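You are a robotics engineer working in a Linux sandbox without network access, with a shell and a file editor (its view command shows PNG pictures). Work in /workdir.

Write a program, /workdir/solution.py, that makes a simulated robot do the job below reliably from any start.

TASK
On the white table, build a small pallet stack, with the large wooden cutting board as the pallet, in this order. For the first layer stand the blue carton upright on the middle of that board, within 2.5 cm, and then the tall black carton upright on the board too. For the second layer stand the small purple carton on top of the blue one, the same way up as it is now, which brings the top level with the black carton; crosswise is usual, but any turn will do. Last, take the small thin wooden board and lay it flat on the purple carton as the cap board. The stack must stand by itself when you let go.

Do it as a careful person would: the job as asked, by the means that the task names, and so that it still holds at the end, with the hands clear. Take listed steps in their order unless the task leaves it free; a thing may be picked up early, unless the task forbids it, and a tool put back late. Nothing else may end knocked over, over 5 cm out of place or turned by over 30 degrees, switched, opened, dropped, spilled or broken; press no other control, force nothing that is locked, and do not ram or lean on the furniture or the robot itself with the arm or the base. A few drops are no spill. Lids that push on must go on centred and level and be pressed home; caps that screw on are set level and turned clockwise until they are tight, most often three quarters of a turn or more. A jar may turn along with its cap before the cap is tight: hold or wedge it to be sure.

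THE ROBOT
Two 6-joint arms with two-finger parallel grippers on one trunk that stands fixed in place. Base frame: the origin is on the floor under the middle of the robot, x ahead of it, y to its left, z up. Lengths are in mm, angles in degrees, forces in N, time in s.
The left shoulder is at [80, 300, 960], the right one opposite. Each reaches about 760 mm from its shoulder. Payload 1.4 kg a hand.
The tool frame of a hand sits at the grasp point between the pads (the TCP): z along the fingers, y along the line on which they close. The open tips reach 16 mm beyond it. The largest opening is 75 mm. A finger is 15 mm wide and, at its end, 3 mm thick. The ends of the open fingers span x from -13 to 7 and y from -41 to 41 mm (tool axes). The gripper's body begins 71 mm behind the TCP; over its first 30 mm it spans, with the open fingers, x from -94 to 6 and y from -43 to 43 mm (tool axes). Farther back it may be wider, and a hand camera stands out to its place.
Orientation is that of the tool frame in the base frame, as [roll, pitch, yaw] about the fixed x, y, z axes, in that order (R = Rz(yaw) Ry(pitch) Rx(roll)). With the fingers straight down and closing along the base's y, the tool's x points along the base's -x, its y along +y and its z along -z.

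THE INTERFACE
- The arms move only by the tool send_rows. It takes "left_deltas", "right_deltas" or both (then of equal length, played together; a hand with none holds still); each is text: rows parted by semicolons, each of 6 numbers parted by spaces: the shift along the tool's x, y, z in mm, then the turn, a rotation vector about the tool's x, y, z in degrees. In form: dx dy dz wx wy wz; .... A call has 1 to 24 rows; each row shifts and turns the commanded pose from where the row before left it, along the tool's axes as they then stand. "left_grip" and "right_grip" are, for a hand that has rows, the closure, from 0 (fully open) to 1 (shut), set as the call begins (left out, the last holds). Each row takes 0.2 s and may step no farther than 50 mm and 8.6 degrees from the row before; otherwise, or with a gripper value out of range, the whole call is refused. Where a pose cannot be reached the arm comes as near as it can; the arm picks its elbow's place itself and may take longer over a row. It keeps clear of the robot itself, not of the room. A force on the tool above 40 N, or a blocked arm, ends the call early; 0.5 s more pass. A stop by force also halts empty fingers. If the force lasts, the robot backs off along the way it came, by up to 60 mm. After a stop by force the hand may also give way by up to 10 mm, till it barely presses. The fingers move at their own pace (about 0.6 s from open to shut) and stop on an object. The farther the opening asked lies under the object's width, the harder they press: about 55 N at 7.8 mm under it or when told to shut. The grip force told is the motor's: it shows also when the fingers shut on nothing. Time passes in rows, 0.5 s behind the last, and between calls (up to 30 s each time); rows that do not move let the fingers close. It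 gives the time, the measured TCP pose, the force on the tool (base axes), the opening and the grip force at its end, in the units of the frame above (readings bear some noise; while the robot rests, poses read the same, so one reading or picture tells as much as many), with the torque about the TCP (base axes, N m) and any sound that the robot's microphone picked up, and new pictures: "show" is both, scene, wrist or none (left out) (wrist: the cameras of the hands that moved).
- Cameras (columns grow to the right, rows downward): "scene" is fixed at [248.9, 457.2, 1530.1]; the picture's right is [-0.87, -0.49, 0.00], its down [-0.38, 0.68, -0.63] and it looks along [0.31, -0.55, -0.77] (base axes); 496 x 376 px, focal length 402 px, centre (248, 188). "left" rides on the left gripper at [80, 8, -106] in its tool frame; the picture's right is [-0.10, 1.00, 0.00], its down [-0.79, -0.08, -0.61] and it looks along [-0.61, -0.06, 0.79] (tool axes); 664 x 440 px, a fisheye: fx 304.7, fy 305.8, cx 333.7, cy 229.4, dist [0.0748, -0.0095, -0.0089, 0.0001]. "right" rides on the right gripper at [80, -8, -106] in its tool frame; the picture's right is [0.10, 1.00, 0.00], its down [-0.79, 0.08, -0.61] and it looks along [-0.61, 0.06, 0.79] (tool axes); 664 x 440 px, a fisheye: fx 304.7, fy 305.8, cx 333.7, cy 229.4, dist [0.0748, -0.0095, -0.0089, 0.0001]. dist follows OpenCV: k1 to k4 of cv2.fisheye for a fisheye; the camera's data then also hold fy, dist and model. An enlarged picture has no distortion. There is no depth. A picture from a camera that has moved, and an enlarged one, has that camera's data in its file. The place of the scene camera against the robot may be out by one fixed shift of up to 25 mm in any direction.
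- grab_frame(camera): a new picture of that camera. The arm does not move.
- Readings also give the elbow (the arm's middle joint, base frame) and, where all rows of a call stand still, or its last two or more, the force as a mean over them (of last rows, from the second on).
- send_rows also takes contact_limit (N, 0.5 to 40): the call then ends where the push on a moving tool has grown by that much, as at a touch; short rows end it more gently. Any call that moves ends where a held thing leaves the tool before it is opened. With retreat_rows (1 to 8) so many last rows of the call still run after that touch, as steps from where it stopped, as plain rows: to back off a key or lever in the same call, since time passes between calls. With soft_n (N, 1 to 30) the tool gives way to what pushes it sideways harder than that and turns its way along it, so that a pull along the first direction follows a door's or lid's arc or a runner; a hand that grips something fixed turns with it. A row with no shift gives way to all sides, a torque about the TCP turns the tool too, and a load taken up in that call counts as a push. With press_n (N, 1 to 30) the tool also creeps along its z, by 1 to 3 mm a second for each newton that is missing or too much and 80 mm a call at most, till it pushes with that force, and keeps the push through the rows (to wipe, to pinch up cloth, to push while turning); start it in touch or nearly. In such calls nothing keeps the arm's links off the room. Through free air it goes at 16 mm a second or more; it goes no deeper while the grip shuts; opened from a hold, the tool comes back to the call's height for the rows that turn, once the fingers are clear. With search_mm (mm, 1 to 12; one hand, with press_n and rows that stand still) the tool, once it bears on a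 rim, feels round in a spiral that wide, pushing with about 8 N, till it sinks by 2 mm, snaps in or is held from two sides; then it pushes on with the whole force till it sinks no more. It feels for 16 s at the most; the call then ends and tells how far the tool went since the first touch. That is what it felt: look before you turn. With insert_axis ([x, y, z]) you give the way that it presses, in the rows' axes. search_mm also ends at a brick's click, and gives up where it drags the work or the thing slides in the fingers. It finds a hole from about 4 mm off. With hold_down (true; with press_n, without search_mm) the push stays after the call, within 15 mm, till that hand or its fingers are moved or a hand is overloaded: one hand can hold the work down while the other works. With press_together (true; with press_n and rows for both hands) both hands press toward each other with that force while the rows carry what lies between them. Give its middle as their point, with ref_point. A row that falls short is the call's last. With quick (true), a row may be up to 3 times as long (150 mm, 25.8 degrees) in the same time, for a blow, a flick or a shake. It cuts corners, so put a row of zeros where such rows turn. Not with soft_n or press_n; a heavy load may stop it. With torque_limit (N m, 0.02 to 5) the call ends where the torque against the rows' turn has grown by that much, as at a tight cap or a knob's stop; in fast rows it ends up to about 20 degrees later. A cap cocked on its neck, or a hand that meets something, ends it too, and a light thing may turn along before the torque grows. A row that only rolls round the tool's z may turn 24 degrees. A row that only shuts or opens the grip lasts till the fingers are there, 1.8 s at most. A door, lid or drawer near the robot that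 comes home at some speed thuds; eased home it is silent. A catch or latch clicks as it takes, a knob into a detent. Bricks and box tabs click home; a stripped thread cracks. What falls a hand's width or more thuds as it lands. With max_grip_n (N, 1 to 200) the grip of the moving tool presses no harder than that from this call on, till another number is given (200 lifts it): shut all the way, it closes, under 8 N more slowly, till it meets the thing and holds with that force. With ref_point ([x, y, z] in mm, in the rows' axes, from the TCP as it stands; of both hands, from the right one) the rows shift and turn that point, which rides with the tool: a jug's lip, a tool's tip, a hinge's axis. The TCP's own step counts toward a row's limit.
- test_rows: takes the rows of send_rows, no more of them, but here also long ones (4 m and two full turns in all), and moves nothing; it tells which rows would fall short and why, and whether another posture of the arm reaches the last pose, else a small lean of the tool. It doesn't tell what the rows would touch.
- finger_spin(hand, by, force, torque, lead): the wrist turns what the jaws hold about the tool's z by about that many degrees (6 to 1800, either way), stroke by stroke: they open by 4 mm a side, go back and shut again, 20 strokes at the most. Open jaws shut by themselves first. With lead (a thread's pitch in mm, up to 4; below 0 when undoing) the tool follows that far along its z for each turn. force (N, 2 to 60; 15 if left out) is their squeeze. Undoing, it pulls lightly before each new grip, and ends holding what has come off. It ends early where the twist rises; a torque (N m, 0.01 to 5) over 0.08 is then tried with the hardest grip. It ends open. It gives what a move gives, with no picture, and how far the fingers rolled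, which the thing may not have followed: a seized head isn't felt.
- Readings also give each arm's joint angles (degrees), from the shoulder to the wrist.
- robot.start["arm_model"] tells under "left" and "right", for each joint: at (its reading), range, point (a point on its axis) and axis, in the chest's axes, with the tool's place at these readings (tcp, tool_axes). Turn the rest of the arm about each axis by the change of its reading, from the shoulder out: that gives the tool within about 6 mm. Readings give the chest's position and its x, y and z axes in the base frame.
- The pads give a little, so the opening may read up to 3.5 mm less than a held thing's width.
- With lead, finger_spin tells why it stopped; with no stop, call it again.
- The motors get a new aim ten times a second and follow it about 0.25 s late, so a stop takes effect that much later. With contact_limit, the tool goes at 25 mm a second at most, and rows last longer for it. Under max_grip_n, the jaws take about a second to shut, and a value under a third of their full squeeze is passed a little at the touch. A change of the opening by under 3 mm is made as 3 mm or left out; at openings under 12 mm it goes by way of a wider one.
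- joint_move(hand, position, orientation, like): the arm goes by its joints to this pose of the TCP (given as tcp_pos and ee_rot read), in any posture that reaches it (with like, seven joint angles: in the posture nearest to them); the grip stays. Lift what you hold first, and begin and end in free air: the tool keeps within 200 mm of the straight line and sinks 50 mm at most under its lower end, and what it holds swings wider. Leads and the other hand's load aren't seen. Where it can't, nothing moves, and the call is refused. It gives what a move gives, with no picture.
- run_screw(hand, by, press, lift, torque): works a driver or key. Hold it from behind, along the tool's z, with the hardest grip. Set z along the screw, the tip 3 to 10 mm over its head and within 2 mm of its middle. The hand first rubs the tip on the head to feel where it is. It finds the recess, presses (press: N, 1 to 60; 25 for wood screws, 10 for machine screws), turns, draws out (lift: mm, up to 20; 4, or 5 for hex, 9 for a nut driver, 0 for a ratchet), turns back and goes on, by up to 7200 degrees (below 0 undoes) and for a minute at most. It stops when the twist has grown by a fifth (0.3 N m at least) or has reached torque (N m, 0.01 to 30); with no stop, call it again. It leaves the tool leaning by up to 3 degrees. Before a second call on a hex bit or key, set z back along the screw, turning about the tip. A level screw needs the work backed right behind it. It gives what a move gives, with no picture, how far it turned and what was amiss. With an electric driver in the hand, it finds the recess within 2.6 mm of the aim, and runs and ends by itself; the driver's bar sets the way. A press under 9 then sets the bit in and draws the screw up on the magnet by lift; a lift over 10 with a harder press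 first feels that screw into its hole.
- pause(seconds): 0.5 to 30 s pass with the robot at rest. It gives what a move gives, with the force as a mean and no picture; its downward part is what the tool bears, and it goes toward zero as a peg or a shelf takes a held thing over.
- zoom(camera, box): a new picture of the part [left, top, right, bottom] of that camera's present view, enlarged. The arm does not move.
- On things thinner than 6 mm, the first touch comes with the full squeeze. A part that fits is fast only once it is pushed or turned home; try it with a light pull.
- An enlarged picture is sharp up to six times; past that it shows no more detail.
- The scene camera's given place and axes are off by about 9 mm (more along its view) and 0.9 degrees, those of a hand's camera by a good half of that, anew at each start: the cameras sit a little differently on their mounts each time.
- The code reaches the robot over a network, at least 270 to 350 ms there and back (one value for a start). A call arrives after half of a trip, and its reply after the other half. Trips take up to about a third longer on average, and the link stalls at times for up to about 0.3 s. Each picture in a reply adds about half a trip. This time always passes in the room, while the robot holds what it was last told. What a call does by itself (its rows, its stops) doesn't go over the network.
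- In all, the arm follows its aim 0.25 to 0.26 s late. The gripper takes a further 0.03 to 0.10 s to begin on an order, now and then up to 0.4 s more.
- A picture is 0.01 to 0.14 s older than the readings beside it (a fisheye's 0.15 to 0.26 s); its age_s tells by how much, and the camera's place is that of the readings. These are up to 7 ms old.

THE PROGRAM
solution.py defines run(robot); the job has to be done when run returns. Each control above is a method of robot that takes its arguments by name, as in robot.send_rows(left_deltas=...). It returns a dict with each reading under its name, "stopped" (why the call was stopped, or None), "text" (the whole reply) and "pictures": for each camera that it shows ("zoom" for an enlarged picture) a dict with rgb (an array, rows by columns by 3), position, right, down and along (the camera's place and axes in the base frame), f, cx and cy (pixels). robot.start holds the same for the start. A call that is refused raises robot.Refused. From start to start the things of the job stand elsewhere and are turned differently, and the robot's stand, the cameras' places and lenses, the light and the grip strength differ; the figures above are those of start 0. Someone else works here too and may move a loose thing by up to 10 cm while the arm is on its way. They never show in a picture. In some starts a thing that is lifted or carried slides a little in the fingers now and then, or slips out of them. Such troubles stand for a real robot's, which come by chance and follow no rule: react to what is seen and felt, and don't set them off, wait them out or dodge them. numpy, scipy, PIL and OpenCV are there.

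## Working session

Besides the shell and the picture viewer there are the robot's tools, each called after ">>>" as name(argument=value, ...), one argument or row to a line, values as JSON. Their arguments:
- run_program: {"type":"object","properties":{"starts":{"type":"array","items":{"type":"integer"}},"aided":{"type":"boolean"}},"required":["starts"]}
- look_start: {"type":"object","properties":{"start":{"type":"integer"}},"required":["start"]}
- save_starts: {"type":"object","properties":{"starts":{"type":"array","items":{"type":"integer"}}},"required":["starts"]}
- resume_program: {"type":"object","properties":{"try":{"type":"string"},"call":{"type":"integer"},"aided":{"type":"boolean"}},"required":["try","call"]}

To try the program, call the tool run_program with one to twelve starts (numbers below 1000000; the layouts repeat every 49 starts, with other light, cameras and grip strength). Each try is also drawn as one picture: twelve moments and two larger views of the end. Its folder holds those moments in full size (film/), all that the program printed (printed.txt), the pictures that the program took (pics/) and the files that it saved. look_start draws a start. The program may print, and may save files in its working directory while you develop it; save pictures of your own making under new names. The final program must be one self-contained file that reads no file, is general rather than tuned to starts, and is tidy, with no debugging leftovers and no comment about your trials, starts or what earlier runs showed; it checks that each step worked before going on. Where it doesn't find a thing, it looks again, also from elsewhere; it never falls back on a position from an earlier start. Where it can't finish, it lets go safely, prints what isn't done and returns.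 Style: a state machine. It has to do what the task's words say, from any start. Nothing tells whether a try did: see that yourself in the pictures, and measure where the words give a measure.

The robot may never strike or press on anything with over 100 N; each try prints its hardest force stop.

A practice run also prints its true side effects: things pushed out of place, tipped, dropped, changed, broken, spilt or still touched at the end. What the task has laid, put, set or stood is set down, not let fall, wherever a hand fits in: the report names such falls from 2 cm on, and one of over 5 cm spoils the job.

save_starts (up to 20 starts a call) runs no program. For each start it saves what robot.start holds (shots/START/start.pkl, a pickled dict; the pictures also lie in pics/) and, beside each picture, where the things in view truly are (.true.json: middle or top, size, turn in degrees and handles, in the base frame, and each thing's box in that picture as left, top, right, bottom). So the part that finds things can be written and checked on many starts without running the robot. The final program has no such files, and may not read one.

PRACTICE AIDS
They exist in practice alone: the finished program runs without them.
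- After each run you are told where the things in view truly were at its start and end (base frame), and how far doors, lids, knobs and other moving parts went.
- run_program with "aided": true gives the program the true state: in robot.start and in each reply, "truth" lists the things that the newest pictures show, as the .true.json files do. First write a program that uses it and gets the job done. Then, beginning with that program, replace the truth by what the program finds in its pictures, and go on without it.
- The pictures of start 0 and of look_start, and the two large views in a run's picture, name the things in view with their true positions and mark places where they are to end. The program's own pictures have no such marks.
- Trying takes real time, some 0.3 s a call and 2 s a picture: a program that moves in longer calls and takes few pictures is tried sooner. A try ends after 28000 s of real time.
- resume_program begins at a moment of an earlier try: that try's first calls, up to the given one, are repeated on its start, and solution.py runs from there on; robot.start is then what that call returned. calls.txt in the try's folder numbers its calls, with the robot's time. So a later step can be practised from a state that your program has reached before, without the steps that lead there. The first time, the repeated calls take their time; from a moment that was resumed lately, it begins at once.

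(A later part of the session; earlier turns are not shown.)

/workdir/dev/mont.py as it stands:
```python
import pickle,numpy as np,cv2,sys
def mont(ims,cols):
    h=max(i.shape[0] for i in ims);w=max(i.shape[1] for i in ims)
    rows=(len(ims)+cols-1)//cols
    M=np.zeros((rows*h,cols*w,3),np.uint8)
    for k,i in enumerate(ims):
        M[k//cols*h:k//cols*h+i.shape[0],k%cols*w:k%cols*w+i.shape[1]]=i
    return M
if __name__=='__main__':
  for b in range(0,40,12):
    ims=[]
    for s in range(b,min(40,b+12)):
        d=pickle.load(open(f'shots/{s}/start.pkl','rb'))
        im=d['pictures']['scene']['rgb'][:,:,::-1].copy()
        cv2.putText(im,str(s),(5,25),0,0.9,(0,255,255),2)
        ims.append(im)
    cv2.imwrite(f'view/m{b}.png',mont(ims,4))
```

```bash
cd /workdir; cat > dev/kin.py <<'E'
import numpy as np
from scipy.spatial.transform import Rotation as Rot
SIDES={'left':1.0,'right':-1.0}
UPPER,FORE,BEND,LINK=264.0,252.25,13.76,74.0
WRIST=np.array([-44.0,0,-166.3])
QLO=np.array([-148.,-88,2,-88,2,-118]);QHI=np.array([173.,118,175,88,178,118])
def rx(a):
    c,s=np.cos(np.radians(a)),np.sin(np.radians(a));return np.array([[1,0,0],[0,c,-s],[0,s,c]])
def ry(a):
    c,s=np.cos(np.radians(a)),np.sin(np.radians(a));return np.array([[c,0,s],[0,1,0],[-s,0,c]])
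def rz(a):
    c,s=np.cos(np.radians(a)),np.sin(np.radians(a));return np.array([[c,-s,0],[s,c,0],[0,0,1]])
R0=np.diag([-1.,1,-1])
def pose(R,p):
    T=np.eye(4);T[:3,:3]=R;T[:3,3]=p;return T
def inv(T): return pose(T[:3,:3].T,-T[:3,:3].T@T[:3,3])
def fk(side,q):
    s=SIDES[side];a=np.radians([q[1],q[1]+q[2]-BEND,q[1]+q[2]+q[3]]);L=np.array([UPPER,FORE,LINK])
    Z=rz(-s*q[0])
    W=np.array([60,300*s,960])+Z@np.array([20+L@np.sin(a),0,L@np.cos(a)])
    R=Z@ry(q[1]+q[2]+q[3]-180)@rx(s*(q[4]-90))@rz(s*q[5])@R0
    return pose(R,W-R@WRIST)
def ik(side,T):
    s=SIDES[side];R=T[:3,:3];W=T[:3,3]+R@WRIST-np.array([60,300*s,960])
    az=np.degrees(np.arctan2(W[1],W[0]));M=rz(-az)@R@R0
    b=np.degrees(np.arcsin(np.clip(-M[1,2],-1,1)));a=np.degrees(np.arctan2(M[0,2],M[2,2]));c=np.degrees(np.arctan2(M[1,0],M[1,1]))
    tot=a+180
    r=np.hypot(W[0],W[1])-20-LINK*np.sin(np.radians(tot));h=W[2]-LINK*np.cos(np.radians(tot))
    k=(r*r+h*h-UPPER**2-FORE**2)/(2*UPPER*FORE)
    if abs(k)>1: return None
    e=np.arccos(k);q2=np.degrees(np.arctan2(r,h)-np.arctan2(FORE*np.sin(e),UPPER+FORE*k));q4=np.degrees(e)+BEND
    return np.array([-s*az,q2,q4,tot-q2-q4,90+s*b,s*c])
def margin(q):
    if q is None: return -99
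    return min((q-QLO).min(),(QHI-q).min(),q[2]-BEND)
def tool(p,az,tilt,roll=0):
    return pose(rz(az)@ry(-tilt)@rz(roll)@R0,p)
def read(r,side):
    return pose(Rot.from_euler('xyz',r[side+'_ee_rot'],degrees=True).as_matrix(),r[side+'_tcp_pos'])
def readq(r,side): return np.delete(np.array(r[side+'_joint angles']),2)
def delta(A,B):
    D=inv(A)@B;return np.r_[D[:3,3],Rot.from_matrix(D[:3,:3]).as_rotvec(degrees=True)]
class Mover:
    def __init__(s,robot):
        s.robot=robot;s.r=robot.start;s.cmd={k:read(s.r,k) for k in SIDES}
    def play(s,paths,**kw):
        n=max(len(p) for p in paths.values())
        for i in range(0,n,24):
            a={}
            for k,p in paths.items():
                rows=[]
                for j in range(i,min(n,i+24)):
                    T=p[min(j,len(p)-1)];rows.append(' '.join('%.3f'%v for v in delta(s.cmd[k],T)));s.cmd[k]=T
                a[k+'_deltas']=';'.join(rows)
            s.r=s.robot.send_rows(**a,**(kw if i+24>=n else {x:y for x,y in kw.items() if x!='show'}))
            if s.r['stopped']: print('STOPPED',s.r['stopped']);break
        return s.r
    def jpath(s,k,T):
        q0=ik(k,s.cmd[k]);q1=ik(k,T)
        for n in range(1,200):
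            P=[fk(k,q0+(q1-q0)*t) for t in np.linspace(0,1,n+1)]
            D=np.array([delta(a,b) for a,b in zip(P,P[1:])])
            if np.linalg.norm(D[:,:3],axis=1).max()<40 and np.linalg.norm(D[:,3:],axis=1).max()<8: return P[1:]+P[-1:]
    def go(s,goals,**kw): return s.play({k:s.jpath(k,T) for k,T in goals.items()},**kw)
if __name__=='__main__':
    import pickle
    for st in [0,1,5,11]:
        d=pickle.load(open(f'shots/{st}/start.pkl','rb'))
        for k in SIDES:
            print(np.round(delta(fk(k,readq(d,k)),read(d,k)),2),np.round(ik(k,read(d,k))-readq(d,k),2))
    q=np.array([20,30,80,20,60,50.])
    for k in SIDES: print(ik(k,fk(k,q)))
E
python3 dev/kin.py
cat > solution.py <<'E'
import sys,pickle;sys.path.insert(0,'/workdir/dev')
from kin import *
import cv2
def proj(p,X):
    d=np.array(X)-p['position'];return np.array([p['cx']+p['f']*(d@p['right'])/(d@p['along']),p['cy']+p['f']*(d@p['down'])/(d@p['along'])])
def run(robot):
    m=Mover(robot);sc=robot.start['pictures']['scene'];log=[]
    def zz(k):
        c=proj(sc,(read(m.r,k)@[-20,0,-90,1])[:3]);w=150
        r=robot.zoom(camera='scene',box=[int(c[0]-w*.66),int(c[1]-w/2),int(c[0]+w*.66),int(c[1]+w/2)])
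        log.append((k,m.r,r['pictures']['zoom']))
    m.go({'left':tool([300,300,980],0,10),'right':tool([300,-300,980],0,10)})
    m.go({'left':tool([150,550,1000],60,20),'right':tool([400,-200,1080],10,40)})
    p=np.array([640,-50,1000.]);v=p-sc['position'];v/=np.linalg.norm(v)
    for grip in (0,1):
      for ax,sg in ((1,1),(1,-1),(0,1),(0,-1)):
        best=None
        for a in range(0,360,5):
            u=np.cross(v,[0,0,1]);u/=np.linalg.norm(u);z=u*np.cos(np.radians(a))+np.cross(v,u)*np.sin(np.radians(a))
            R=np.c_[np.cross(sg*v,z),sg*v,z] if ax==1 else np.c_[sg*v,np.cross(z,sg*v),z]
            T=pose(R,p);mg=margin(ik('right',T))
            if z[2]<0 and mg>3 and (best is None or mg>best[0]): best=(mg,T)
        if best:
            m.go({'right':best[1]},right_grip=grip);print(grip,ax,sg,np.round(delta(m.cmd['right'],read(m.r,'right')),1),np.round(ik('right',best[1])),m.r['right_joint angles']);zz('right')
    for box in ([0,0,664,440],[200,0,460,120],[0,0,200,200]):
        r=robot.zoom(camera='right',box=box);print(r['text'],{k:v for k,v in r['pictures']['zoom'].items() if k in('f','cx','cy','along')},r['pictures']['zoom']['rgb'].shape)
    robot.grab_frame(camera='right')
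    pickle.dump(log,open('log.pkl','wb'))
E
```

```text
[-0.04 -0.07 -0.12  0.   -0.   -0.  ] [ 0.01 -0.   -0.03  0.03 -0.    0.01]
[-0.25 -0.21 -0.12 -0.   -0.    0.  ] [-0.03  0.04 -0.09  0.05 -0.   -0.03]
[ 0.   -0.2   0.09  0.   -0.   -0.  ] [ 0.02 -0.    0.03 -0.02 -0.    0.02]
[-0.08 -0.05 -0.2  -0.   -0.    0.  ] [-0.01  0.   -0.05  0.05 -0.   -0.01]
[-0.27  0.01 -0.17 -0.   -0.1  -0.  ] [-0.   -0.05  0.01 -0.07  0.   -0.  ]
[ 0.12 -0.28 -0.27 -0.   -0.    0.  ] [-0.04 -0.04 -0.    0.04 -0.   -0.04]
[-0.51  0.21 -0.41 -0.05 -0.11  0.1 ] [ 0.02 -0.03 -0.07 -0.02 -0.03 -0.08]
[ 0.5  -0.23  0.31 -0.1   0.1   0.1 ] [-0.09  0.01  0.08  0.01 -0.1   0.01]
[20. 30. 80. 20. 60. 50.]
[20. 30. 80. 20. 60. 50.]
```

>>> run_program(
  starts=[20],
)

```text
start 20: the program ran to its end; ended at 22 s after 14 calls; force stops 0; side effects: none; picture: runs/004_start20/film.png
truly, at the start (base frame, mm): descaler box middle [741.0, 241.0, 825.0], turned 0.0 degrees; fruit board top [676.0, -22.0, 774.0], turned 176.0 degrees; clip box middle [468.0, 174.0, 862.0], turned 42.0 degrees; cream charger box middle [506.0, -308.0, 795.0], turned -19.0 degrees; sandwich board middle [670.0, -320.0, 885.0], turned 0.0 degrees; caddy tin middle [670.0, -320.0, 820.0], turned 0.0 degrees; wooden board middle [676.0, -22.0, 767.0], turned 176.0 degrees
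truly, at the end (base frame, mm): descaler box middle [741.0, 241.0, 825.0], turned 0.0 degrees; fruit board top [676.0, -22.0, 774.0], turned 176.0 degrees; clip box middle [468.0, 174.0, 862.0], turned 42.0 degrees; cream charger box middle [506.0, -308.0, 795.0], turned -19.0 degrees; sandwich board middle [670.0, -320.0, 885.0], turned 0.0 degrees; wooden board middle [676.0, -22.0, 767.0], turned 176.0 degrees; caddy tin middle [670.0, -320.0, 820.0], turned 0.0 degrees
0 1 -1 [-2.8 -0.2 -3.1  0.1  0.1 -0.3] [ 25.  34.  86. -13. 105.  38.] [24.6, 33.8, 0.0, 86.1, -12.3, 104.3, 37.8]
0 0 1 [ 0.7 -3.4 -2.2  0.1 -0.2  0.6] [ 32.  39.  81. -12. 111. -50.] [31.4, 38.0, 0.0, 82.1, -12.2, 110.8, -49.3]
1 1 -1 [ 7.1 -2.   3.4  0.3  0.6 -0.6] [ 25.  34.  86. -13. 105.  38.] [24.9, 35.5, 0.0, 85.4, -12.7, 104.6, 37.7]
1 0 1 [-1.  -4.6 -1.9  0.4 -0.4  0.5] [ 32.  39.  81. -12. 111. -50.] [31.4, 38.1, 0.0, 81.8, -12.4, 110.8, -49.6]
0.51 times; it has an f, cx and cy of its own {'along': array([0.7377, 0.6727, 0.0566]), 'f': 154.8, 'cx': 331.8, 'cy': 331.8} (664, 664, 3)
2.03 times; it has an f, cx and cy of its own {'along': array([0.7376, 0.6728, 0.0567]), 'f': 618.2, 'cx': 342.6, 'cy': 739.2} (664, 664, 3)
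1.07 times; it has an f, cx and cy of its own {'along': array([0.7376, 0.6728, 0.0567]), 'f': 325.0, 'cx': 696.8, 'cy': 696.8} (664, 664, 3)
```

```bash
cd /workdir; cat > /tmp/t3.py <<'E'
import pickle,sys,cv2
sys.path.insert(0,'dev')
from kin import *
from mont import mont
log=pickle.load(open('runs/004_start20/log.pkl','rb'))
def proj(p,X):
    d=np.array(X)-p['position'];return np.array([p['cx']+p['f']*(d@p['right'])/(d@p['along']),p['cy']+p['f']*(d@p['down'])/(d@p['along'])])
ims=[]
for i,(k,r,p) in enumerate(log):
    T=read(r,k)
    # rectify on the tool plane
    side=i%2==0
    S=2.2
    u=np.arange(-160,130,1/S);v=np.arange(-290,40,1/S)
    U,V=np.meshgrid(u,v)
    X=np.stack([U,0*U,V],-1) if side else np.stack([0*U-20,U+15,V],-1)
    W=X@T[:3,:3].T+T[:3,3]-p['position']
    mx=p['cx']+p['f']*(W@p['right'])/(W@p['along']);my=p['cy']+p['f']*(W@p['down'])/(W@p['along'])
    im=cv2.remap(p['rgb'][:,:,::-1],mx.astype('f4'),my.astype('f4'),cv2.INTER_CUBIC)
    im=(255*(im/255)**0.6).astype('u1')
    off=0 if side else 15
    for a in range(-150,150,50):
        c=int((a-off+160)*S);cv2.line(im,(c,0),(c,2000),(0,255,0),1);cv2.putText(im,str(a),(c+2,12),0,.4,(0,0,255))
    for a in range(-250,50,50):
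        c=int((a+290)*S);cv2.line(im,(0,c),(2000,c),(0,255,0),1);cv2.putText(im,str(a),(2,c-2),0,.4,(0,0,255))
    ims.append(im)
cv2.imwrite('view/a.png',mont([ims[0],ims[1],ims[3]],3))
import glob
f=sorted(glob.glob('runs/004_start20/pics/*.png'))
cv2.imwrite('view/b.png',mont([cv2.imread(x) for x in (f[-4],f[-1])],2))
E
python3 /tmp/t3.py
```

```text
(no output)
```

View /workdir/view/a.png

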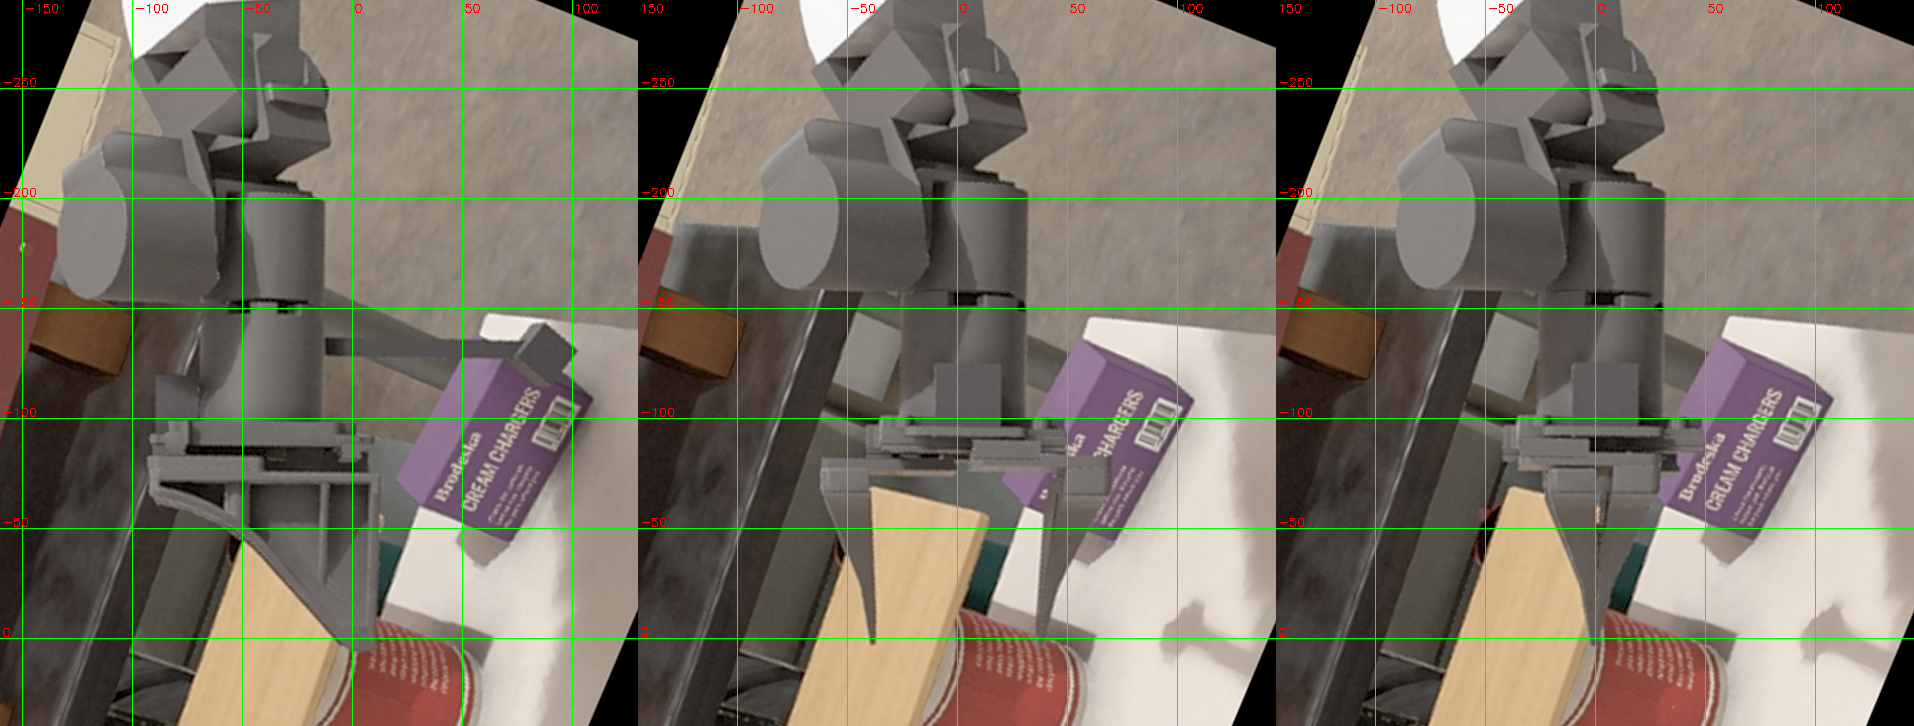

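View /workdir/view/b.png

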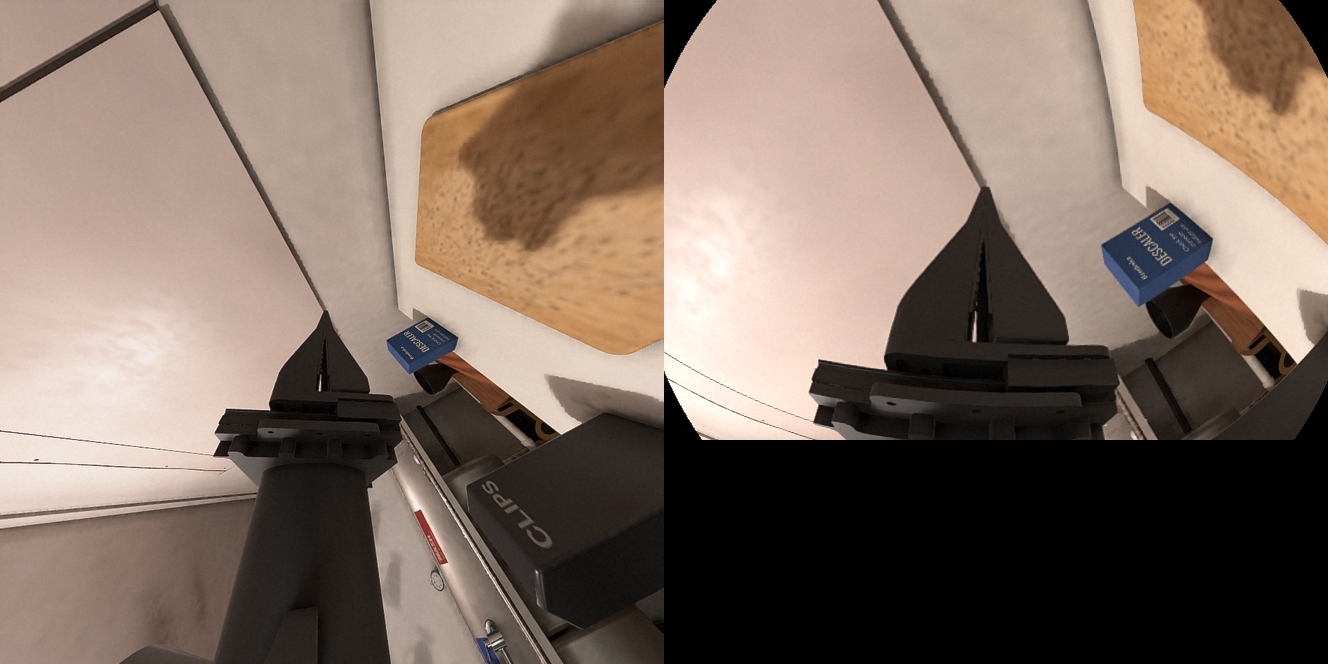

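```bash
cd /workdir
cat > solution.py <<'E'
import sys,pickle;sys.path.insert(0,'/workdir/dev')
from kin import *
PTS=np.array([[x,y,z,1] for x,z in((7,16),(-12,16),(-95,-52),(7,-70)) for y in(-65,65)]+[[100,0,-110,1],[84,0,-100,1],[-44,70,-170,1],[-44,-70,-170,1]]).T
def run(robot):
    m=Mover(robot);log=[];rng=np.random.default_rng(int(robot.start['pictures']['scene']['position'][0]))
    def keep(tag): log.append((tag,m.r))
    up={k:[pose(m.cmd[k][:3,:3],m.cmd[k][:3,3]+[0,0,d]) for d in (30,60,85,100)] for k in SIDES}
    m.play(up)
    m.go({k:tool([380,300*s,1030],0,10) for k,s in SIDES.items()})
    m.go({k:tool([150,560*s,1000],70*s,5) for k,s in SIDES.items()})
    m.r=robot.send_rows(left_deltas='0 0 0 0 0 0',right_deltas='0 0 0 0 0 0',show='both');keep('park')
    m.go({k:tool([330,260*s,1005],-10*s,2) for k,s in SIDES.items()},show='both');keep('survey')
    m.r=robot.send_rows(left_deltas='0 0 0 0 0 0',right_deltas='0 0 0 0 0 0',left_grip=1,right_grip=1,show='wrist');keep('shut')
    m.r=robot.send_rows(left_deltas='0 0 0 0 0 0',right_deltas='0 0 0 0 0 0',left_grip=0,right_grip=0)
    for k,s in SIDES.items():
        o='left' if k=='right' else 'right'
        m.go({k:tool([330,260*s,1020],-10*s,10),o:tool([150,-560*s,1000],-70*s,5)})
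        n=0
        while n<12:
            T=tool([rng.uniform(300,680),s*rng.uniform(-100,380),rng.uniform(1000,1090)],rng.uniform(-70,70),rng.uniform(0,90),rng.uniform(-110,110))
            if margin(ik(k,T))<5: continue
            c=(T@[80,0,-106,1])[:3];a=T[:3,:3]@[-.45,0,.89];d=np.array([580,-50,800])-c
            if a@d/np.linalg.norm(d)<.8: continue
            if min((P@PTS)[2].min() for P in m.jpath(k,T))<985: continue
            m.go({k:T});m.r=robot.send_rows(**{k+'_deltas':'0 0 0 0 0 0'},show='wrist');m.r['cmd']=T;keep(k);n+=1
    pickle.dump(log,open('log.pkl','wb'))
E
```

```text
(no output)
```

>>> run_program(
  starts=[0,1,2,7,13,21],
  aided=true,
)

```text
start 0: the program ran to its end; ended at 142 s after 58 calls; force stops 0; side effects: none; picture: runs/005_start0/film.png
truly, at the start (base frame, mm): descaler box middle [691.0, 152.0, 825.0], turned 0.0 degrees; fruit board top [617.0, -111.0, 774.0], turned -15.0 degrees; clip box middle [566.0, 94.0, 862.0], turned 142.0 degrees; cream charger box middle [525.0, -297.0, 795.0], turned -170.0 degrees; sandwich board middle [670.0, -320.0, 885.0], turned 0.0 degrees; caddy tin middle [670.0, -320.0, 820.0], turned 0.0 degrees; wooden board middle [617.0, -111.0, 767.0], turned -15.0 degrees
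truly, at the end (base frame, mm): descaler box middle [691.0, 152.0, 825.0], turned 0.0 degrees; fruit board top [617.0, -111.0, 774.0], turned -15.0 degrees; clip box middle [566.0, 94.0, 862.0], turned 142.0 degrees; cream charger box middle [525.0, -297.0, 795.0], turned -170.0 degrees; sandwich board middle [670.0, -320.0, 885.0], turned 0.0 degrees; caddy tin middle [670.0, -320.0, 820.0], turned 0.0 degrees; wooden board middle [617.0, -111.0, 767.0], turned -15.0 degrees
truly, parts that move: bean-to-cup steam wand turns from 0 (shut) to 50 (open) degrees: -0 at the start, -0 to -0 on the way, -0 at the end

start 1: the program crashed; ended at 1 s after 1 calls; force stops 0; side effects: none; picture: runs/005_start1/film.png
truly, at the start (base frame, mm): descaler box middle [608.0, 164.0, 825.0], turned 0.0 degrees; fruit board top [518.0, -50.0, 774.0], turned 151.0 degrees; clip box middle [433.0, 235.0, 862.0], turned 108.0 degrees; cream charger box middle [423.0, -334.0, 795.0], turned 119.0 degrees; sandwich board middle [620.0, -320.0, 885.0], turned 0.0 degrees; caddy tin middle [620.0, -320.0, 820.0], turned 0.0 degrees; wooden board middle [518.0, -50.0, 767.0], turned 151.0 degrees; menu wedge middle [700.0, 460.0, 665.0], turned -90.0 degrees; spare hopper middle [730.0, 620.0, 690.0], turned 0.0 degrees
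truly, at the end (base frame, mm): descaler box middle [608.0, 164.0, 825.0], turned 0.0 degrees; fruit board top [518.0, -50.0, 774.0], turned 151.0 degrees; clip box middle [433.0, 235.0, 862.0], turned 108.0 degrees; cream charger box middle [423.0, -334.0, 795.0], turned 119.0 degrees; sandwich board middle [620.0, -320.0, 885.0], turned 0.0 degrees; caddy tin middle [620.0, -320.0, 820.0], turned 0.0 degrees; wooden board middle [518.0, -50.0, 767.0], turned 151.0 degrees; menu wedge middle [700.0, 460.0, 665.0], turned -90.0 degrees
Traceback (most recent call last):
  File "solution.py", line 9, in run
    m.go({k:tool([380,300*s,1030],0,10) for k,s in SIDES.items()})
    ~~~~^^^^^^^^^^^^^^^^^^^^^^^^^^^^^^^^^^^^^^^^^^^^^^^^^^^^^^^^^^
  File "/workdir/dev/kin.py", line 64, in go
    def go(s,goals,**kw): return s.play({k:s.jpath(k,T) for k,T in goals.items()},**kw)
                                           ~~~~~~~^^^^^
  File "/workdir/dev/kin.py", line 61, in jpath
    P=[fk(k,q0+(q1-q0)*t) for t in np.linspace(0,1,n+1)]
                ~~^~~
TypeError: unsupported operand type(s) for -: 'float' and 'NoneType'

start 2: the program ran to its end; ended at 132 s after 58 calls; force stops 0; side effects: none; picture: runs/005_start2/film.png
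truly, at the start (base frame, mm): descaler box middle [694.0, 198.0, 825.0], turned 0.0 degrees; fruit board top [639.0, -38.0, 774.0], turned 96.0 degrees; clip box middle [452.0, 248.0, 862.0], turned -16.0 degrees; cream charger box middle [462.0, -302.0, 795.0], turned 8.0 degrees; sandwich board middle [620.0, -320.0, 885.0], turned 0.0 degrees; caddy tin middle [620.0, -320.0, 820.0], turned 0.0 degrees; wooden board middle [639.0, -38.0, 767.0], turned 96.0 degrees
truly, at the end (base frame, mm): descaler box middle [694.0, 198.0, 825.0], turned 0.0 degrees; fruit board top [639.0, -38.0, 774.0], turned 96.0 degrees; clip box middle [452.0, 248.0, 862.0], turned -16.0 degrees; cream charger box middle [462.0, -302.0, 795.0], turned 8.0 degrees; sandwich board middle [620.0, -320.0, 885.0], turned 0.0 degrees; wooden board middle [639.0, -38.0, 767.0], turned 96.0 degrees
truly, parts that move: bean-to-cup steam wand turns from 0 (shut) to 50 (open) degrees: -0 at the start, -0 to -0 on the way, -0 at the end

start 7: the program ran to its end; ended at 123 s after 57 calls; force stops 0; side effects: none; picture: runs/005_start7/film.png
truly, at the start (base frame, mm): descaler box middle [484.0, 129.0, 825.0], turned 0.0 degrees; fruit board top [571.0, -44.0, 774.0], turned -4.0 degrees; clip box middle [512.0, 237.0, 862.0], turned 99.0 degrees; cream charger box middle [493.0, -327.0, 795.0], turned 52.0 degrees; sandwich board middle [620.0, -320.0, 885.0], turned 0.0 degrees; caddy tin middle [620.0, -320.0, 820.0], turned 0.0 degrees; wooden board middle [571.0, -44.0, 767.0], turned -4.0 degrees
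truly, at the end (base frame, mm): descaler box middle [484.0, 129.0, 825.0], turned 0.0 degrees; fruit board top [571.0, -44.0, 774.0], turned -4.0 degrees; clip box middle [512.0, 237.0, 862.0], turned 99.0 degrees; cream charger box middle [493.0, -327.0, 795.0], turned 52.0 degrees; sandwich board middle [620.0, -320.0, 885.0], turned 0.0 degrees; wooden board middle [571.0, -44.0, 767.0], turned -4.0 degrees
truly, parts that move: bean-to-cup steam wand turns from 0 (shut) to 50 (open) degrees: -0 at the start, -0 to -0 on the way, -0 at the end

start 13: the program ran to its end; ended at 125 s after 57 calls; force stops 0; side effects: none; picture: runs/005_start13/film.png
truly, at the start (base frame, mm): descaler box middle [578.0, 154.0, 825.0], turned 0.0 degrees; fruit board top [596.0, -45.0, 774.0], turned -173.0 degrees; clip box middle [434.0, 193.0, 862.0], turned 50.0 degrees; cream charger box middle [417.0, -248.0, 795.0], turned 114.0 degrees; sandwich board middle [620.0, -370.0, 885.0], turned 0.0 degrees; caddy tin middle [620.0, -370.0, 820.0], turned 0.0 degrees; wooden board middle [596.0, -45.0, 767.0], turned -173.0 degrees
truly, at the end (base frame, mm): descaler box middle [578.0, 154.0, 825.0], turned 0.0 degrees; fruit board top [596.0, -45.0, 774.0], turned -173.0 degrees; clip box middle [434.0, 193.0, 862.0], turned 50.0 degrees; cream charger box middle [417.0, -248.0, 795.0], turned 114.0 degrees; sandwich board middle [620.0, -370.0, 885.0], turned 0.0 degrees; wooden board middle [596.0, -45.0, 767.0], turned -173.0 degrees; caddy tin middle [620.0, -370.0, 820.0], turned 0.0 degrees
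truly, parts that move: bean-to-cup steam wand turns from 0 (shut) to 50 (open) degrees: -0 at the start, -0 to -0 on the way, -0 at the end

start 21: the program ran to its end; ended at 136 s after 58 calls; force stops 0; side effects: none; picture: runs/005_start21/film.png
truly, at the start (base frame, mm): descaler box middle [630.0, 179.0, 825.0], turned 0.0 degrees; fruit board top [545.0, -73.0, 774.0], turned -171.0 degrees; clip box middle [475.0, 136.0, 862.0], turned -142.0 degrees; cream charger box middle [461.0, -317.0, 795.0], turned -114.0 degrees; sandwich board middle [620.0, -370.0, 885.0], turned 0.0 degrees; caddy tin middle [620.0, -370.0, 820.0], turned 0.0 degrees; wooden board middle [545.0, -73.0, 767.0], turned -171.0 degrees; menu wedge middle [700.0, 410.0, 665.0], turned -90.0 degrees
truly, at the end (base frame, mm): descaler box middle [630.0, 179.0, 825.0], turned 0.0 degrees; fruit board top [545.0, -73.0, 774.0], turned -171.0 degrees; clip box middle [475.0, 136.0, 862.0], turned -142.0 degrees; cream charger box middle [461.0, -317.0, 795.0], turned -114.0 degrees; sandwich board middle [620.0, -370.0, 885.0], turned 0.0 degrees; wooden board middle [545.0, -73.0, 767.0], turned -171.0 degrees; caddy tin middle [620.0, -370.0, 820.0], turned 0.0 degrees
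truly, parts that move: bean-to-cup steam wand turns from 0 (shut) to 50 (open) degrees: -0 at the start, -0 to -0 on the way, -0 at the end
```

```bash
cd /workdir; cat > /tmp/t4.py <<'E'
import pickle,sys,cv2
sys.path.insert(0,'dev')
from mont import mont
ims=[]
for s in (0,7,21):
    log=pickle.load(open(f'runs/005_start{s}/log.pkl','rb'))
    ims+=[log[0][1]['pictures']['scene']['rgb'],log[1][1]['pictures']['left']['rgb'],log[1][1]['pictures']['right']['rgb']]
cv2.imwrite('view/a.png',mont(ims,3)[:,:,::-1])
E
python3 /tmp/t4.py
```

```text
(no output)
```

View /workdir/view/a.png

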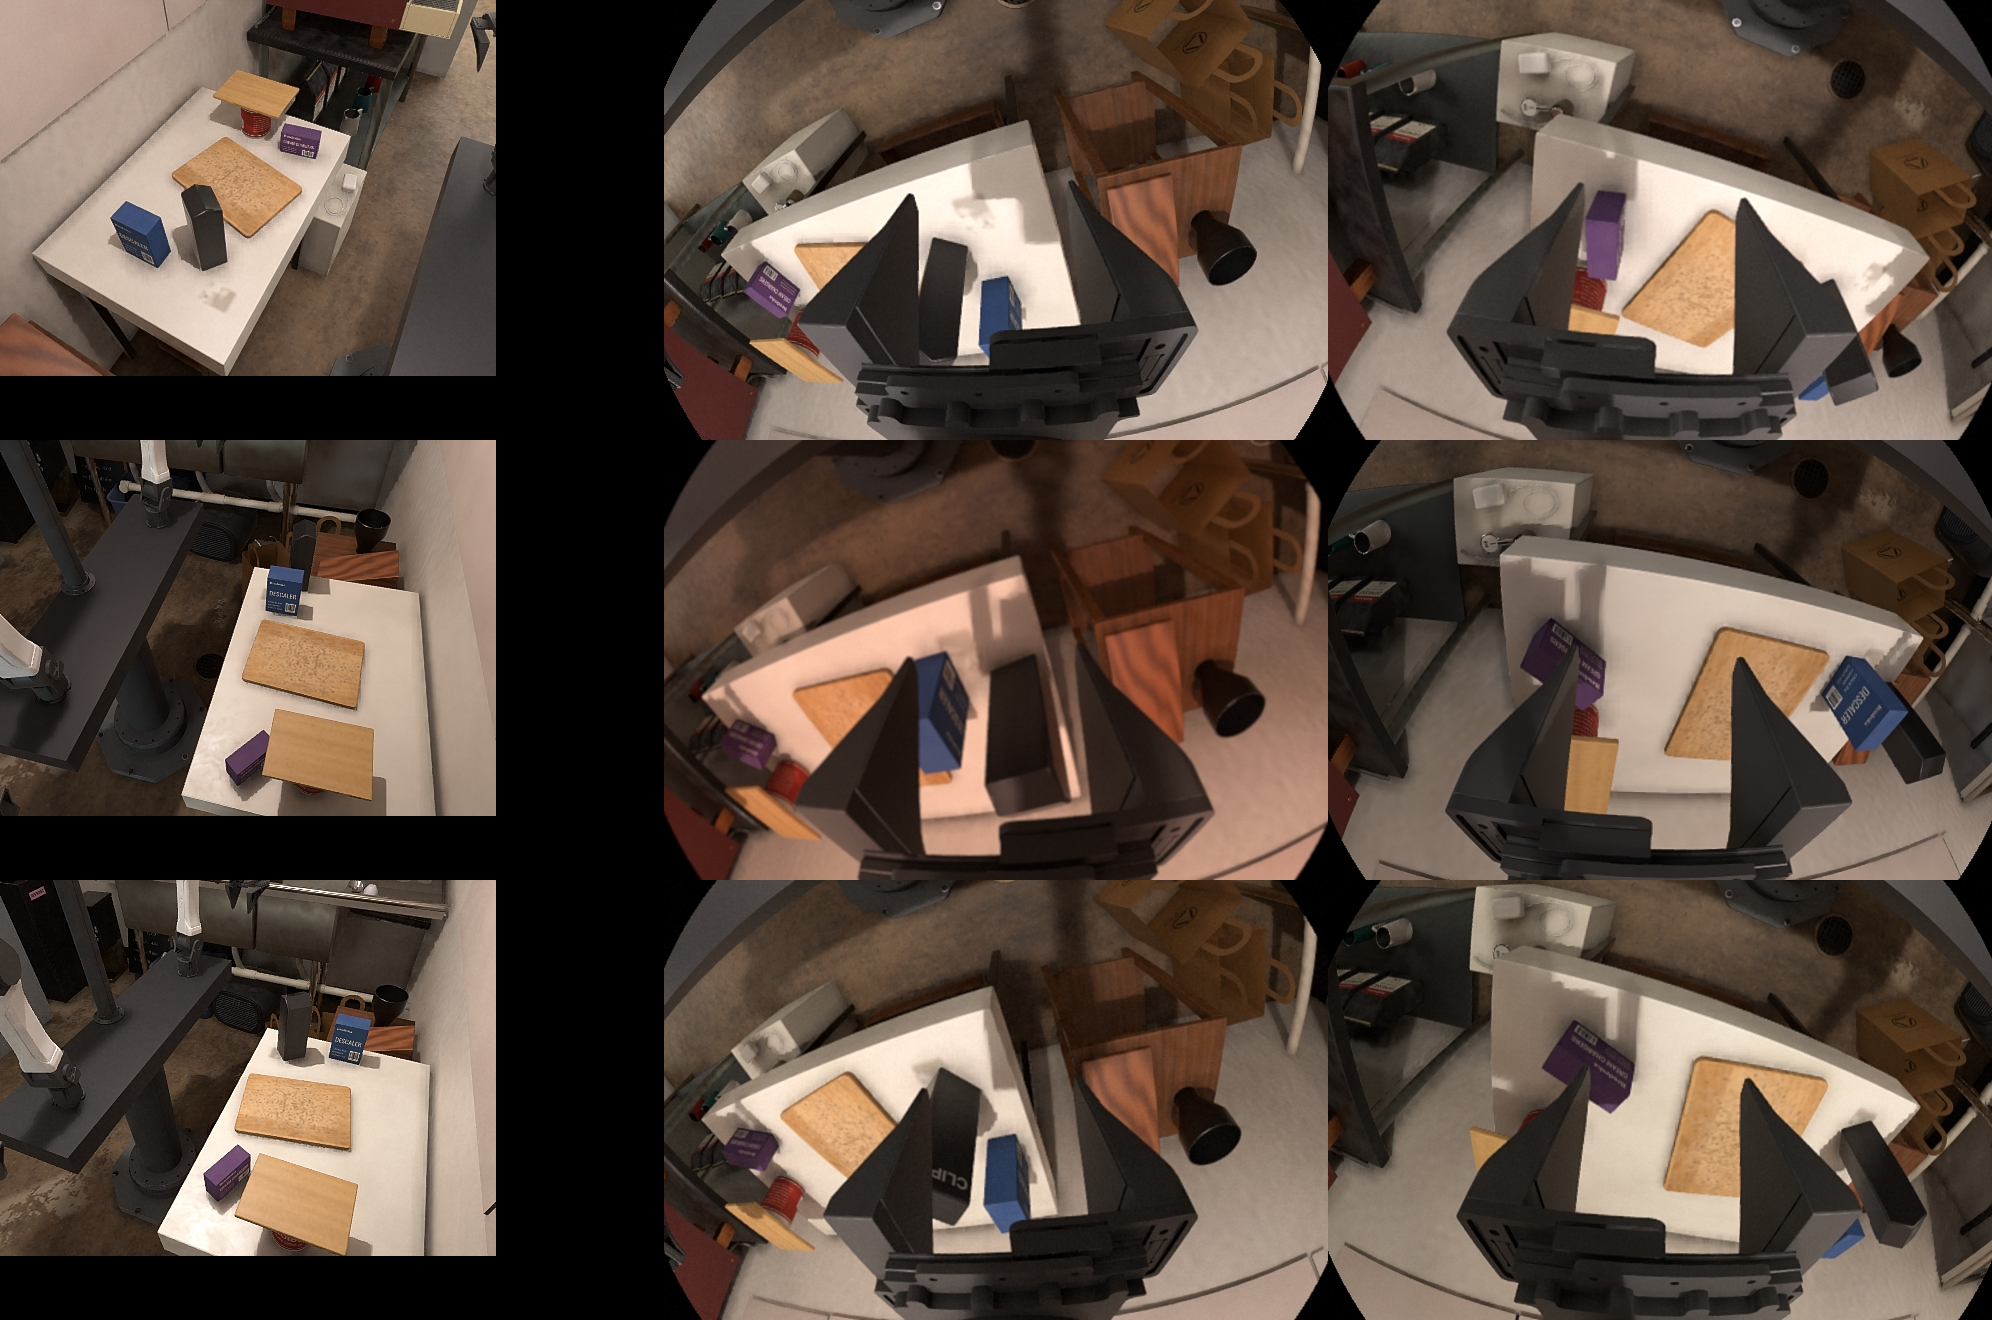

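```bash
cd /workdir; cat > dev/data.py <<'E'
import pickle,json,numpy as np,glob
from kin import *
NAMES={'descaler box':'blue','clip box':'black','cream charger box':'purple','sandwich board':'cap','caddy tin':'tin','wooden board':'pallet'}
def truth_of(things):
    return {NAMES[t['name']]:pose(rz(t['yaw']),t['centre']) for t in things if t['name'] in NAMES}
def truth(s):
    th=[]
    for c in ['scene','left','right']: th+=json.load(open(f'/workdir/shots/{s%49}/pics/000_{c}.true.json'))['things']
    return truth_of(th)
def start(s): return pickle.load(open(f'/workdir/shots/{s}/start.pkl','rb'))
E
cat > /tmp/t5.py <<'E'
import sys,cv2
sys.path.insert(0,'dev')
from data import *
try:
    import matplotlib; print('mpl ok')
except Exception as e: print(e)
try:
    import sklearn; print('sk ok')
except Exception as e: print(e)
def proj(p,X):
    d=np.array(X)-p['position'];return np.array([p['cx']+p['f']*(d@p['right'])/(d@p['along']),p['cy']+p['f']*(d@p['down'])/(d@p['along'])])
def back(p,uv,z):
    d=p['along']+p['right']*(uv[0]-p['cx'])/p['f']+p['down']*(uv[1]-p['cy'])/p['f'];return p['position']+d*(z-p['position'][2])/d[2]
p=start(0)['pictures']['scene']
print([back(p,c,760).round() for c in [(33,256),(222,366),(351,135),(205,88)]],truth(0)['tin'][:3,3])
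p=start(9)['pictures']['scene']
print([back(p,c,760).round() for c in [(67,358),(127,94),(310,98)]],truth(9)['tin'][:3,3])
p=start(20)['pictures']['scene']
print([back(p,c,760).round() for c in [(91,350),(333,328),(125,160),(291,152)]],truth(20)['tin'][:3,3])
# rack on the right
for z in (850,900,950,1000): print(z,[back(p,c,z).round() for c in [(127,97),(250,95)]])
p=start(28)['pictures']['scene']
for z in (850,900,950,1000): print(z,[back(p,c,z).round() for c in [(170,110),(348,108)]])
E
python3 /tmp/t5.py
```

```text
No module named 'matplotlib'
No module named 'sklearn'
[array([873., 300., 760.]), array([394., 294., 760.]), array([ 399., -402.,  760.]), array([ 870., -383.,  760.])] [ 670. -320.  820.]
[array([864., 257., 760.]), array([ 866., -452.,  760.]), array([ 360., -434.,  760.])] [ 620. -320.  820.]
[array([903., 270., 760.]), array([417., 267., 760.]), array([ 895., -421.,  760.]), array([ 385., -413.,  760.])] [ 670. -320.  820.]
850 [array([ 897., -670.,  850.]), array([ 489., -641.,  850.])]
900 [array([ 882., -565.,  900.]), array([ 500., -538.,  900.])]
950 [array([ 867., -460.,  950.]), array([ 511., -435.,  950.])]
1000 [array([ 851., -355., 1000.]), array([ 523., -332., 1000.])]
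850 [array([ 797., -571.,  850.]), array([ 334., -675.,  850.])]
900 [array([ 754., -454.,  900.]), array([ 336., -548.,  900.])]
950 [array([ 711., -337.,  950.]), array([ 337., -421.,  950.])]
1000 [array([ 668., -220., 1000.]), array([ 338., -294., 1000.])]
```

```bash
cd /workdir; cat > dev/p1_geometry.py <<'E'
import numpy as np
import cv2
from scipy.spatial import ConvexHull
from scipy.spatial.transform import Rotation

# ---------------------------------------------------------------- poses (4 x 4, mm and degrees)

UP = np.array([0.0, 0.0, 1.0])


def turn(axis, degrees):
    """Rotation about axis 0, 1 or 2; for an array of angles, one matrix each."""
    a = np.radians(degrees)
    i, j = (axis + 1) % 3, (axis + 2) % 3
    R = np.zeros(np.shape(a) + (3, 3))
    R[..., axis, axis] = 1
    R[..., i, i] = R[..., j, j] = np.cos(a)
    R[..., j, i] = np.sin(a)
    R[..., i, j] = -np.sin(a)
    return R


def pose(R=np.eye(3), p=(0, 0, 0)):
    T = np.zeros(np.broadcast_shapes(np.shape(R)[:-2], np.shape(p)[:-1]) + (4, 4))
    T[..., :3, :3], T[..., :3, 3], T[..., 3, 3] = R, p, 1
    return T


def inverse(T):
    R = np.swapaxes(T[..., :3, :3], -1, -2)
    return pose(R, -(R @ T[..., :3, 3:])[..., 0])


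def carry(T, points):
    return points @ np.swapaxes(T[..., :3, :3], -1, -2) + T[..., None, :3, 3]


def shifted(T, d):
    return pose(T[..., :3, :3], T[..., :3, 3] + d)


def nudged(T, twist):
    """T shifted by twist[:3] and turned about its own origin by twist[3:], in the outer axes."""
    return pose(Rotation.from_rotvec(twist[3:], degrees=True).as_matrix() @ T[:3, :3], T[:3, 3] + twist[:3])


def twist_between(A, B):
    """The twist that nudges A into B."""
    return np.r_[B[:3, 3] - A[:3, 3], Rotation.from_matrix(B[:3, :3] @ A[:3, :3].T).as_rotvec(degrees=True)]


def apart(A, B):
    """Distance and angle between two poses."""
    t = twist_between(A, B)
    return np.linalg.norm(t[:3]), np.linalg.norm(t[3:])


def yaw_of(T):
    return np.degrees(np.arctan2(T[1, 0] - T[0, 1], T[0, 0] + T[1, 1]))


def lean_of(T):
    return np.degrees(np.arccos(np.clip(T[2, 2], -1, 1)))


def unit(v):
    return v / np.maximum(np.linalg.norm(v, axis=-1, keepdims=True), 1e-9)


def grid(*axes):
    return np.stack(np.meshgrid(*axes, indexing="ij"), -1).reshape(-1, len(axes)).astype(float)


# ---------------------------------------------------------------- the shapes of things

class Solid:
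    """A convex solid: its corners, its face planes, and its edges with the two faces at each."""

    def __init__(self, corners):
        hull = ConvexHull(corners)
        self.corners = hull.points[hull.vertices]
        self.planes, face = np.unique(hull.equations.round(5) + 0.0, axis=0, return_inverse=True)
        edges = [(np.delete(tri, k), (face[i], face[j])) for i, tri in enumerate(hull.simplices)
                 for k, j in enumerate(hull.neighbors[i]) if face[i] < face[j]]
        self.edge_ends = hull.points[np.array([e[0] for e in edges])]
        self.edge_faces = np.array([e[1] for e in edges])
        self.half = np.abs(self.corners).max(0)

    def outline(self, eye, step):
        """Points on the outline as seen from eye, about step radians apart, with their edges' directions."""
        facing = self.planes[:, :3] @ eye + self.planes[:, 3] > 0
        ends = self.edge_ends[facing[self.edge_faces[:, 0]] != facing[self.edge_faces[:, 1]]]
        points, directions = [np.zeros((0, 3))], [np.zeros((0, 3))]
        for a, b in ends:
            u, v = unit(a - eye), unit(b - eye)
            n = int(np.arccos(np.clip(u @ v, -1, 1)) / step + 0.4)
            t = (np.arange(n) + 0.5) / max(n, 1)
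            wa, wb = (1 - t) / np.linalg.norm(a - eye), t / np.linalg.norm(b - eye)
            points.append((wa[:, None] * a + wb[:, None] * b) / (wa + wb)[:, None])
            d = unit(b - a)
            directions.append(np.tile(d * np.sign(np.cross(u, d) @ (self.corners.mean(0) - eye)), (n, 1)))
        return np.concatenate(points), np.concatenate(directions)

    def entry(self, eye, rays):
        """Where eye + t * ray enters the solid (inf where it misses)."""
        speed = rays @ self.planes[:, :3].T
        speed[np.abs(speed) < 1e-9] = 1e-9
        t = -(self.planes[:, :3] @ eye + self.planes[:, 3]) / speed
        near = np.where(speed < 0, t, 0).max(1)
        return np.where(near < np.where(speed > 0, t, np.inf).min(1), near, np.inf)


def mirrored(points):
    """The points with their mirror images in x and in y."""
    return np.concatenate([np.array(points, float) * [i, j, 1] for i in (1, -1) for j in (1, -1)])


def block(x, y, z):
    return Solid(mirrored([(x / 2, y / 2, z / 2), (x / 2, y / 2, -z / 2)]))


def board(x, y, z, corner, bevel):
    return Solid(mirrored([(x / 2 - corner + (corner - inset) * np.cos(a), y / 2 - corner + (corner - inset) * np.sin(a), h)
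                           for inset, h in ((bevel, z / 2), (0, z / 2 - bevel), (0, bevel - z / 2), (bevel, -z / 2))
                           for a in np.radians([0, 30, 60, 90])]))


def gabled(x, y, z, ridge, roof, bevel):
    return Solid(mirrored([(x / 2 - along, w - inset, h) for along, inset in ((0, bevel), (bevel, 0)) for w, h in
                           ((y / 2, -z / 2), (y / 2, z / 2 - roof), (ridge / 2 + inset / 2, z / 2 - inset))]))


SHAPES = {
    "table": block(480, 700, 40),
    "pallet": board(280, 200, 14, 12, 1.5),
    "blue": block(90, 50, 130),
    "black": gabled(70, 60, 205, 24, 30, 2.0),
    "purple": block(100, 40, 70),
    "cap": block(190, 132, 10),
    "tin": Solid([(42 * np.cos(a), 42 * np.sin(a), z) for a in np.radians(np.arange(0, 360, 15)) for z in (-60, 60)]),
}
E
cat > /tmp/t6.py <<'E'
import sys,cv2
sys.path.insert(0,'dev')
from data import *
from p1_geometry import *
# colours from scene pictures by eroded truth masks
rows={}
for s in range(40):
    p=start(s)['pictures']['scene'];tr=truth(s)
    tr['table']=pose(p=tr['tin'][:3,3]*[1,1,0]+[-25,255,740])
    H,W=p['rgb'].shape[:2];v,u=np.mgrid[:H,:W]
    rays=(p['along']+p['right']*((u-p['cx'])/p['f'])[...,None]+p['down']*((v-p['cy'])/p['f'])[...,None]).reshape(-1,3)
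    names=list(tr);D=np.array([SHAPES[n].entry(carry(inverse(tr[n]),p['position'][None])[0],rays@tr[n][:3,:3]) for n in names])
    lab=np.where(np.isfinite(D.min(0)),D.argmin(0),-1).reshape(H,W)
    L=np.log(p['rgb']+6.0)
    out=[]
    for i,n in enumerate(names):
        m=cv2.erode((lab==i).astype('u1'),np.ones((9,9)))>0
        if m.sum()>20: out.append('%s %s'%(n[:3],np.median(p['rgb'][m],0).astype(int)))
    if s%3==0: print(s,*sorted(out))
E
python3 /tmp/t6.py
```

```text
0 bla [51 44 40] blu [ 64  78 114] cap [183 135  85] pal [197 149 105] pur [95 64 86] tab [202 182 166] tin [93 29 21]
3 bla [57 45 40] blu [ 90 101 137] cap [204 140  82] pal [231 162 107] pur [102  64  88] tab [252 219 189] tin [112  34  24]
6 bla [106  97  89] blu [66 79 75] cap [173 132  83] pal [187 148 108] pur [54 43 38] tab [206 195 180] tin [96 77 66]
9 bla [78 67 59] blu [79 78 79] cap [218 158  96] pal [224 169 117] pur [90 55 80] tab [243 224 203] tin [141  48  38]
12 bla [72 65 60] blu [ 88 111 163] cap [216 168 112] pal [234 187 140] pur [87 61 93] tab [249 238 225] tin [121  43  35]
15 bla [54 49 47] blu [ 67  80 116] cap [179 132  83] pal [192 145 103] pur [86 59 83] tab [207 188 173] tin [104  34  28]
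18 bla [31 27 25] blu [34 41 58] cap [181 137  88] pal [93 86 83] pur [54 35 48] tab [203 187 175] tin [101  36  29]
21 bla [49 42 36] blu [44 53 71] cap [199 151 101] pal [208 159 111] pur [53 35 46] tab [225 207 186]
24 bla [27 26 27] blu [43 49 65] cap [165 130  87] pal [74 71 70] pur [46 30 48] tab [179 174 169]
27 bla [42 38 37] blu [ 65  84 127] cap [168 130  85] pal [186 149 111] pur [81 57 88] tab [204 194 187] tin [92 31 26]
30 bla [91 81 76] blu [ 79  95 133] cap [213 155  94] pal [223 166 112] pur [115  76 110] tab [240 215 193] tin [115  40  30]
33 bla [48 42 37] blu [43 51 70] cap [202 154 102] pal [207 158 111] pur [53 35 49] tab [231 214 195] tin [83 69 59]
36 bla [51 35 24] blu [69 65 91] cap [121  86  53] pal [140 114  84] pur [115  80 115] tab [152 142 123] tin [65 20 15]
39 bla [141 123 111] blu [94 82 77] cap [211 152  97] pal [154 117 104] pur [90 70 73] tab [142 120 105] tin [93 74 63]
```

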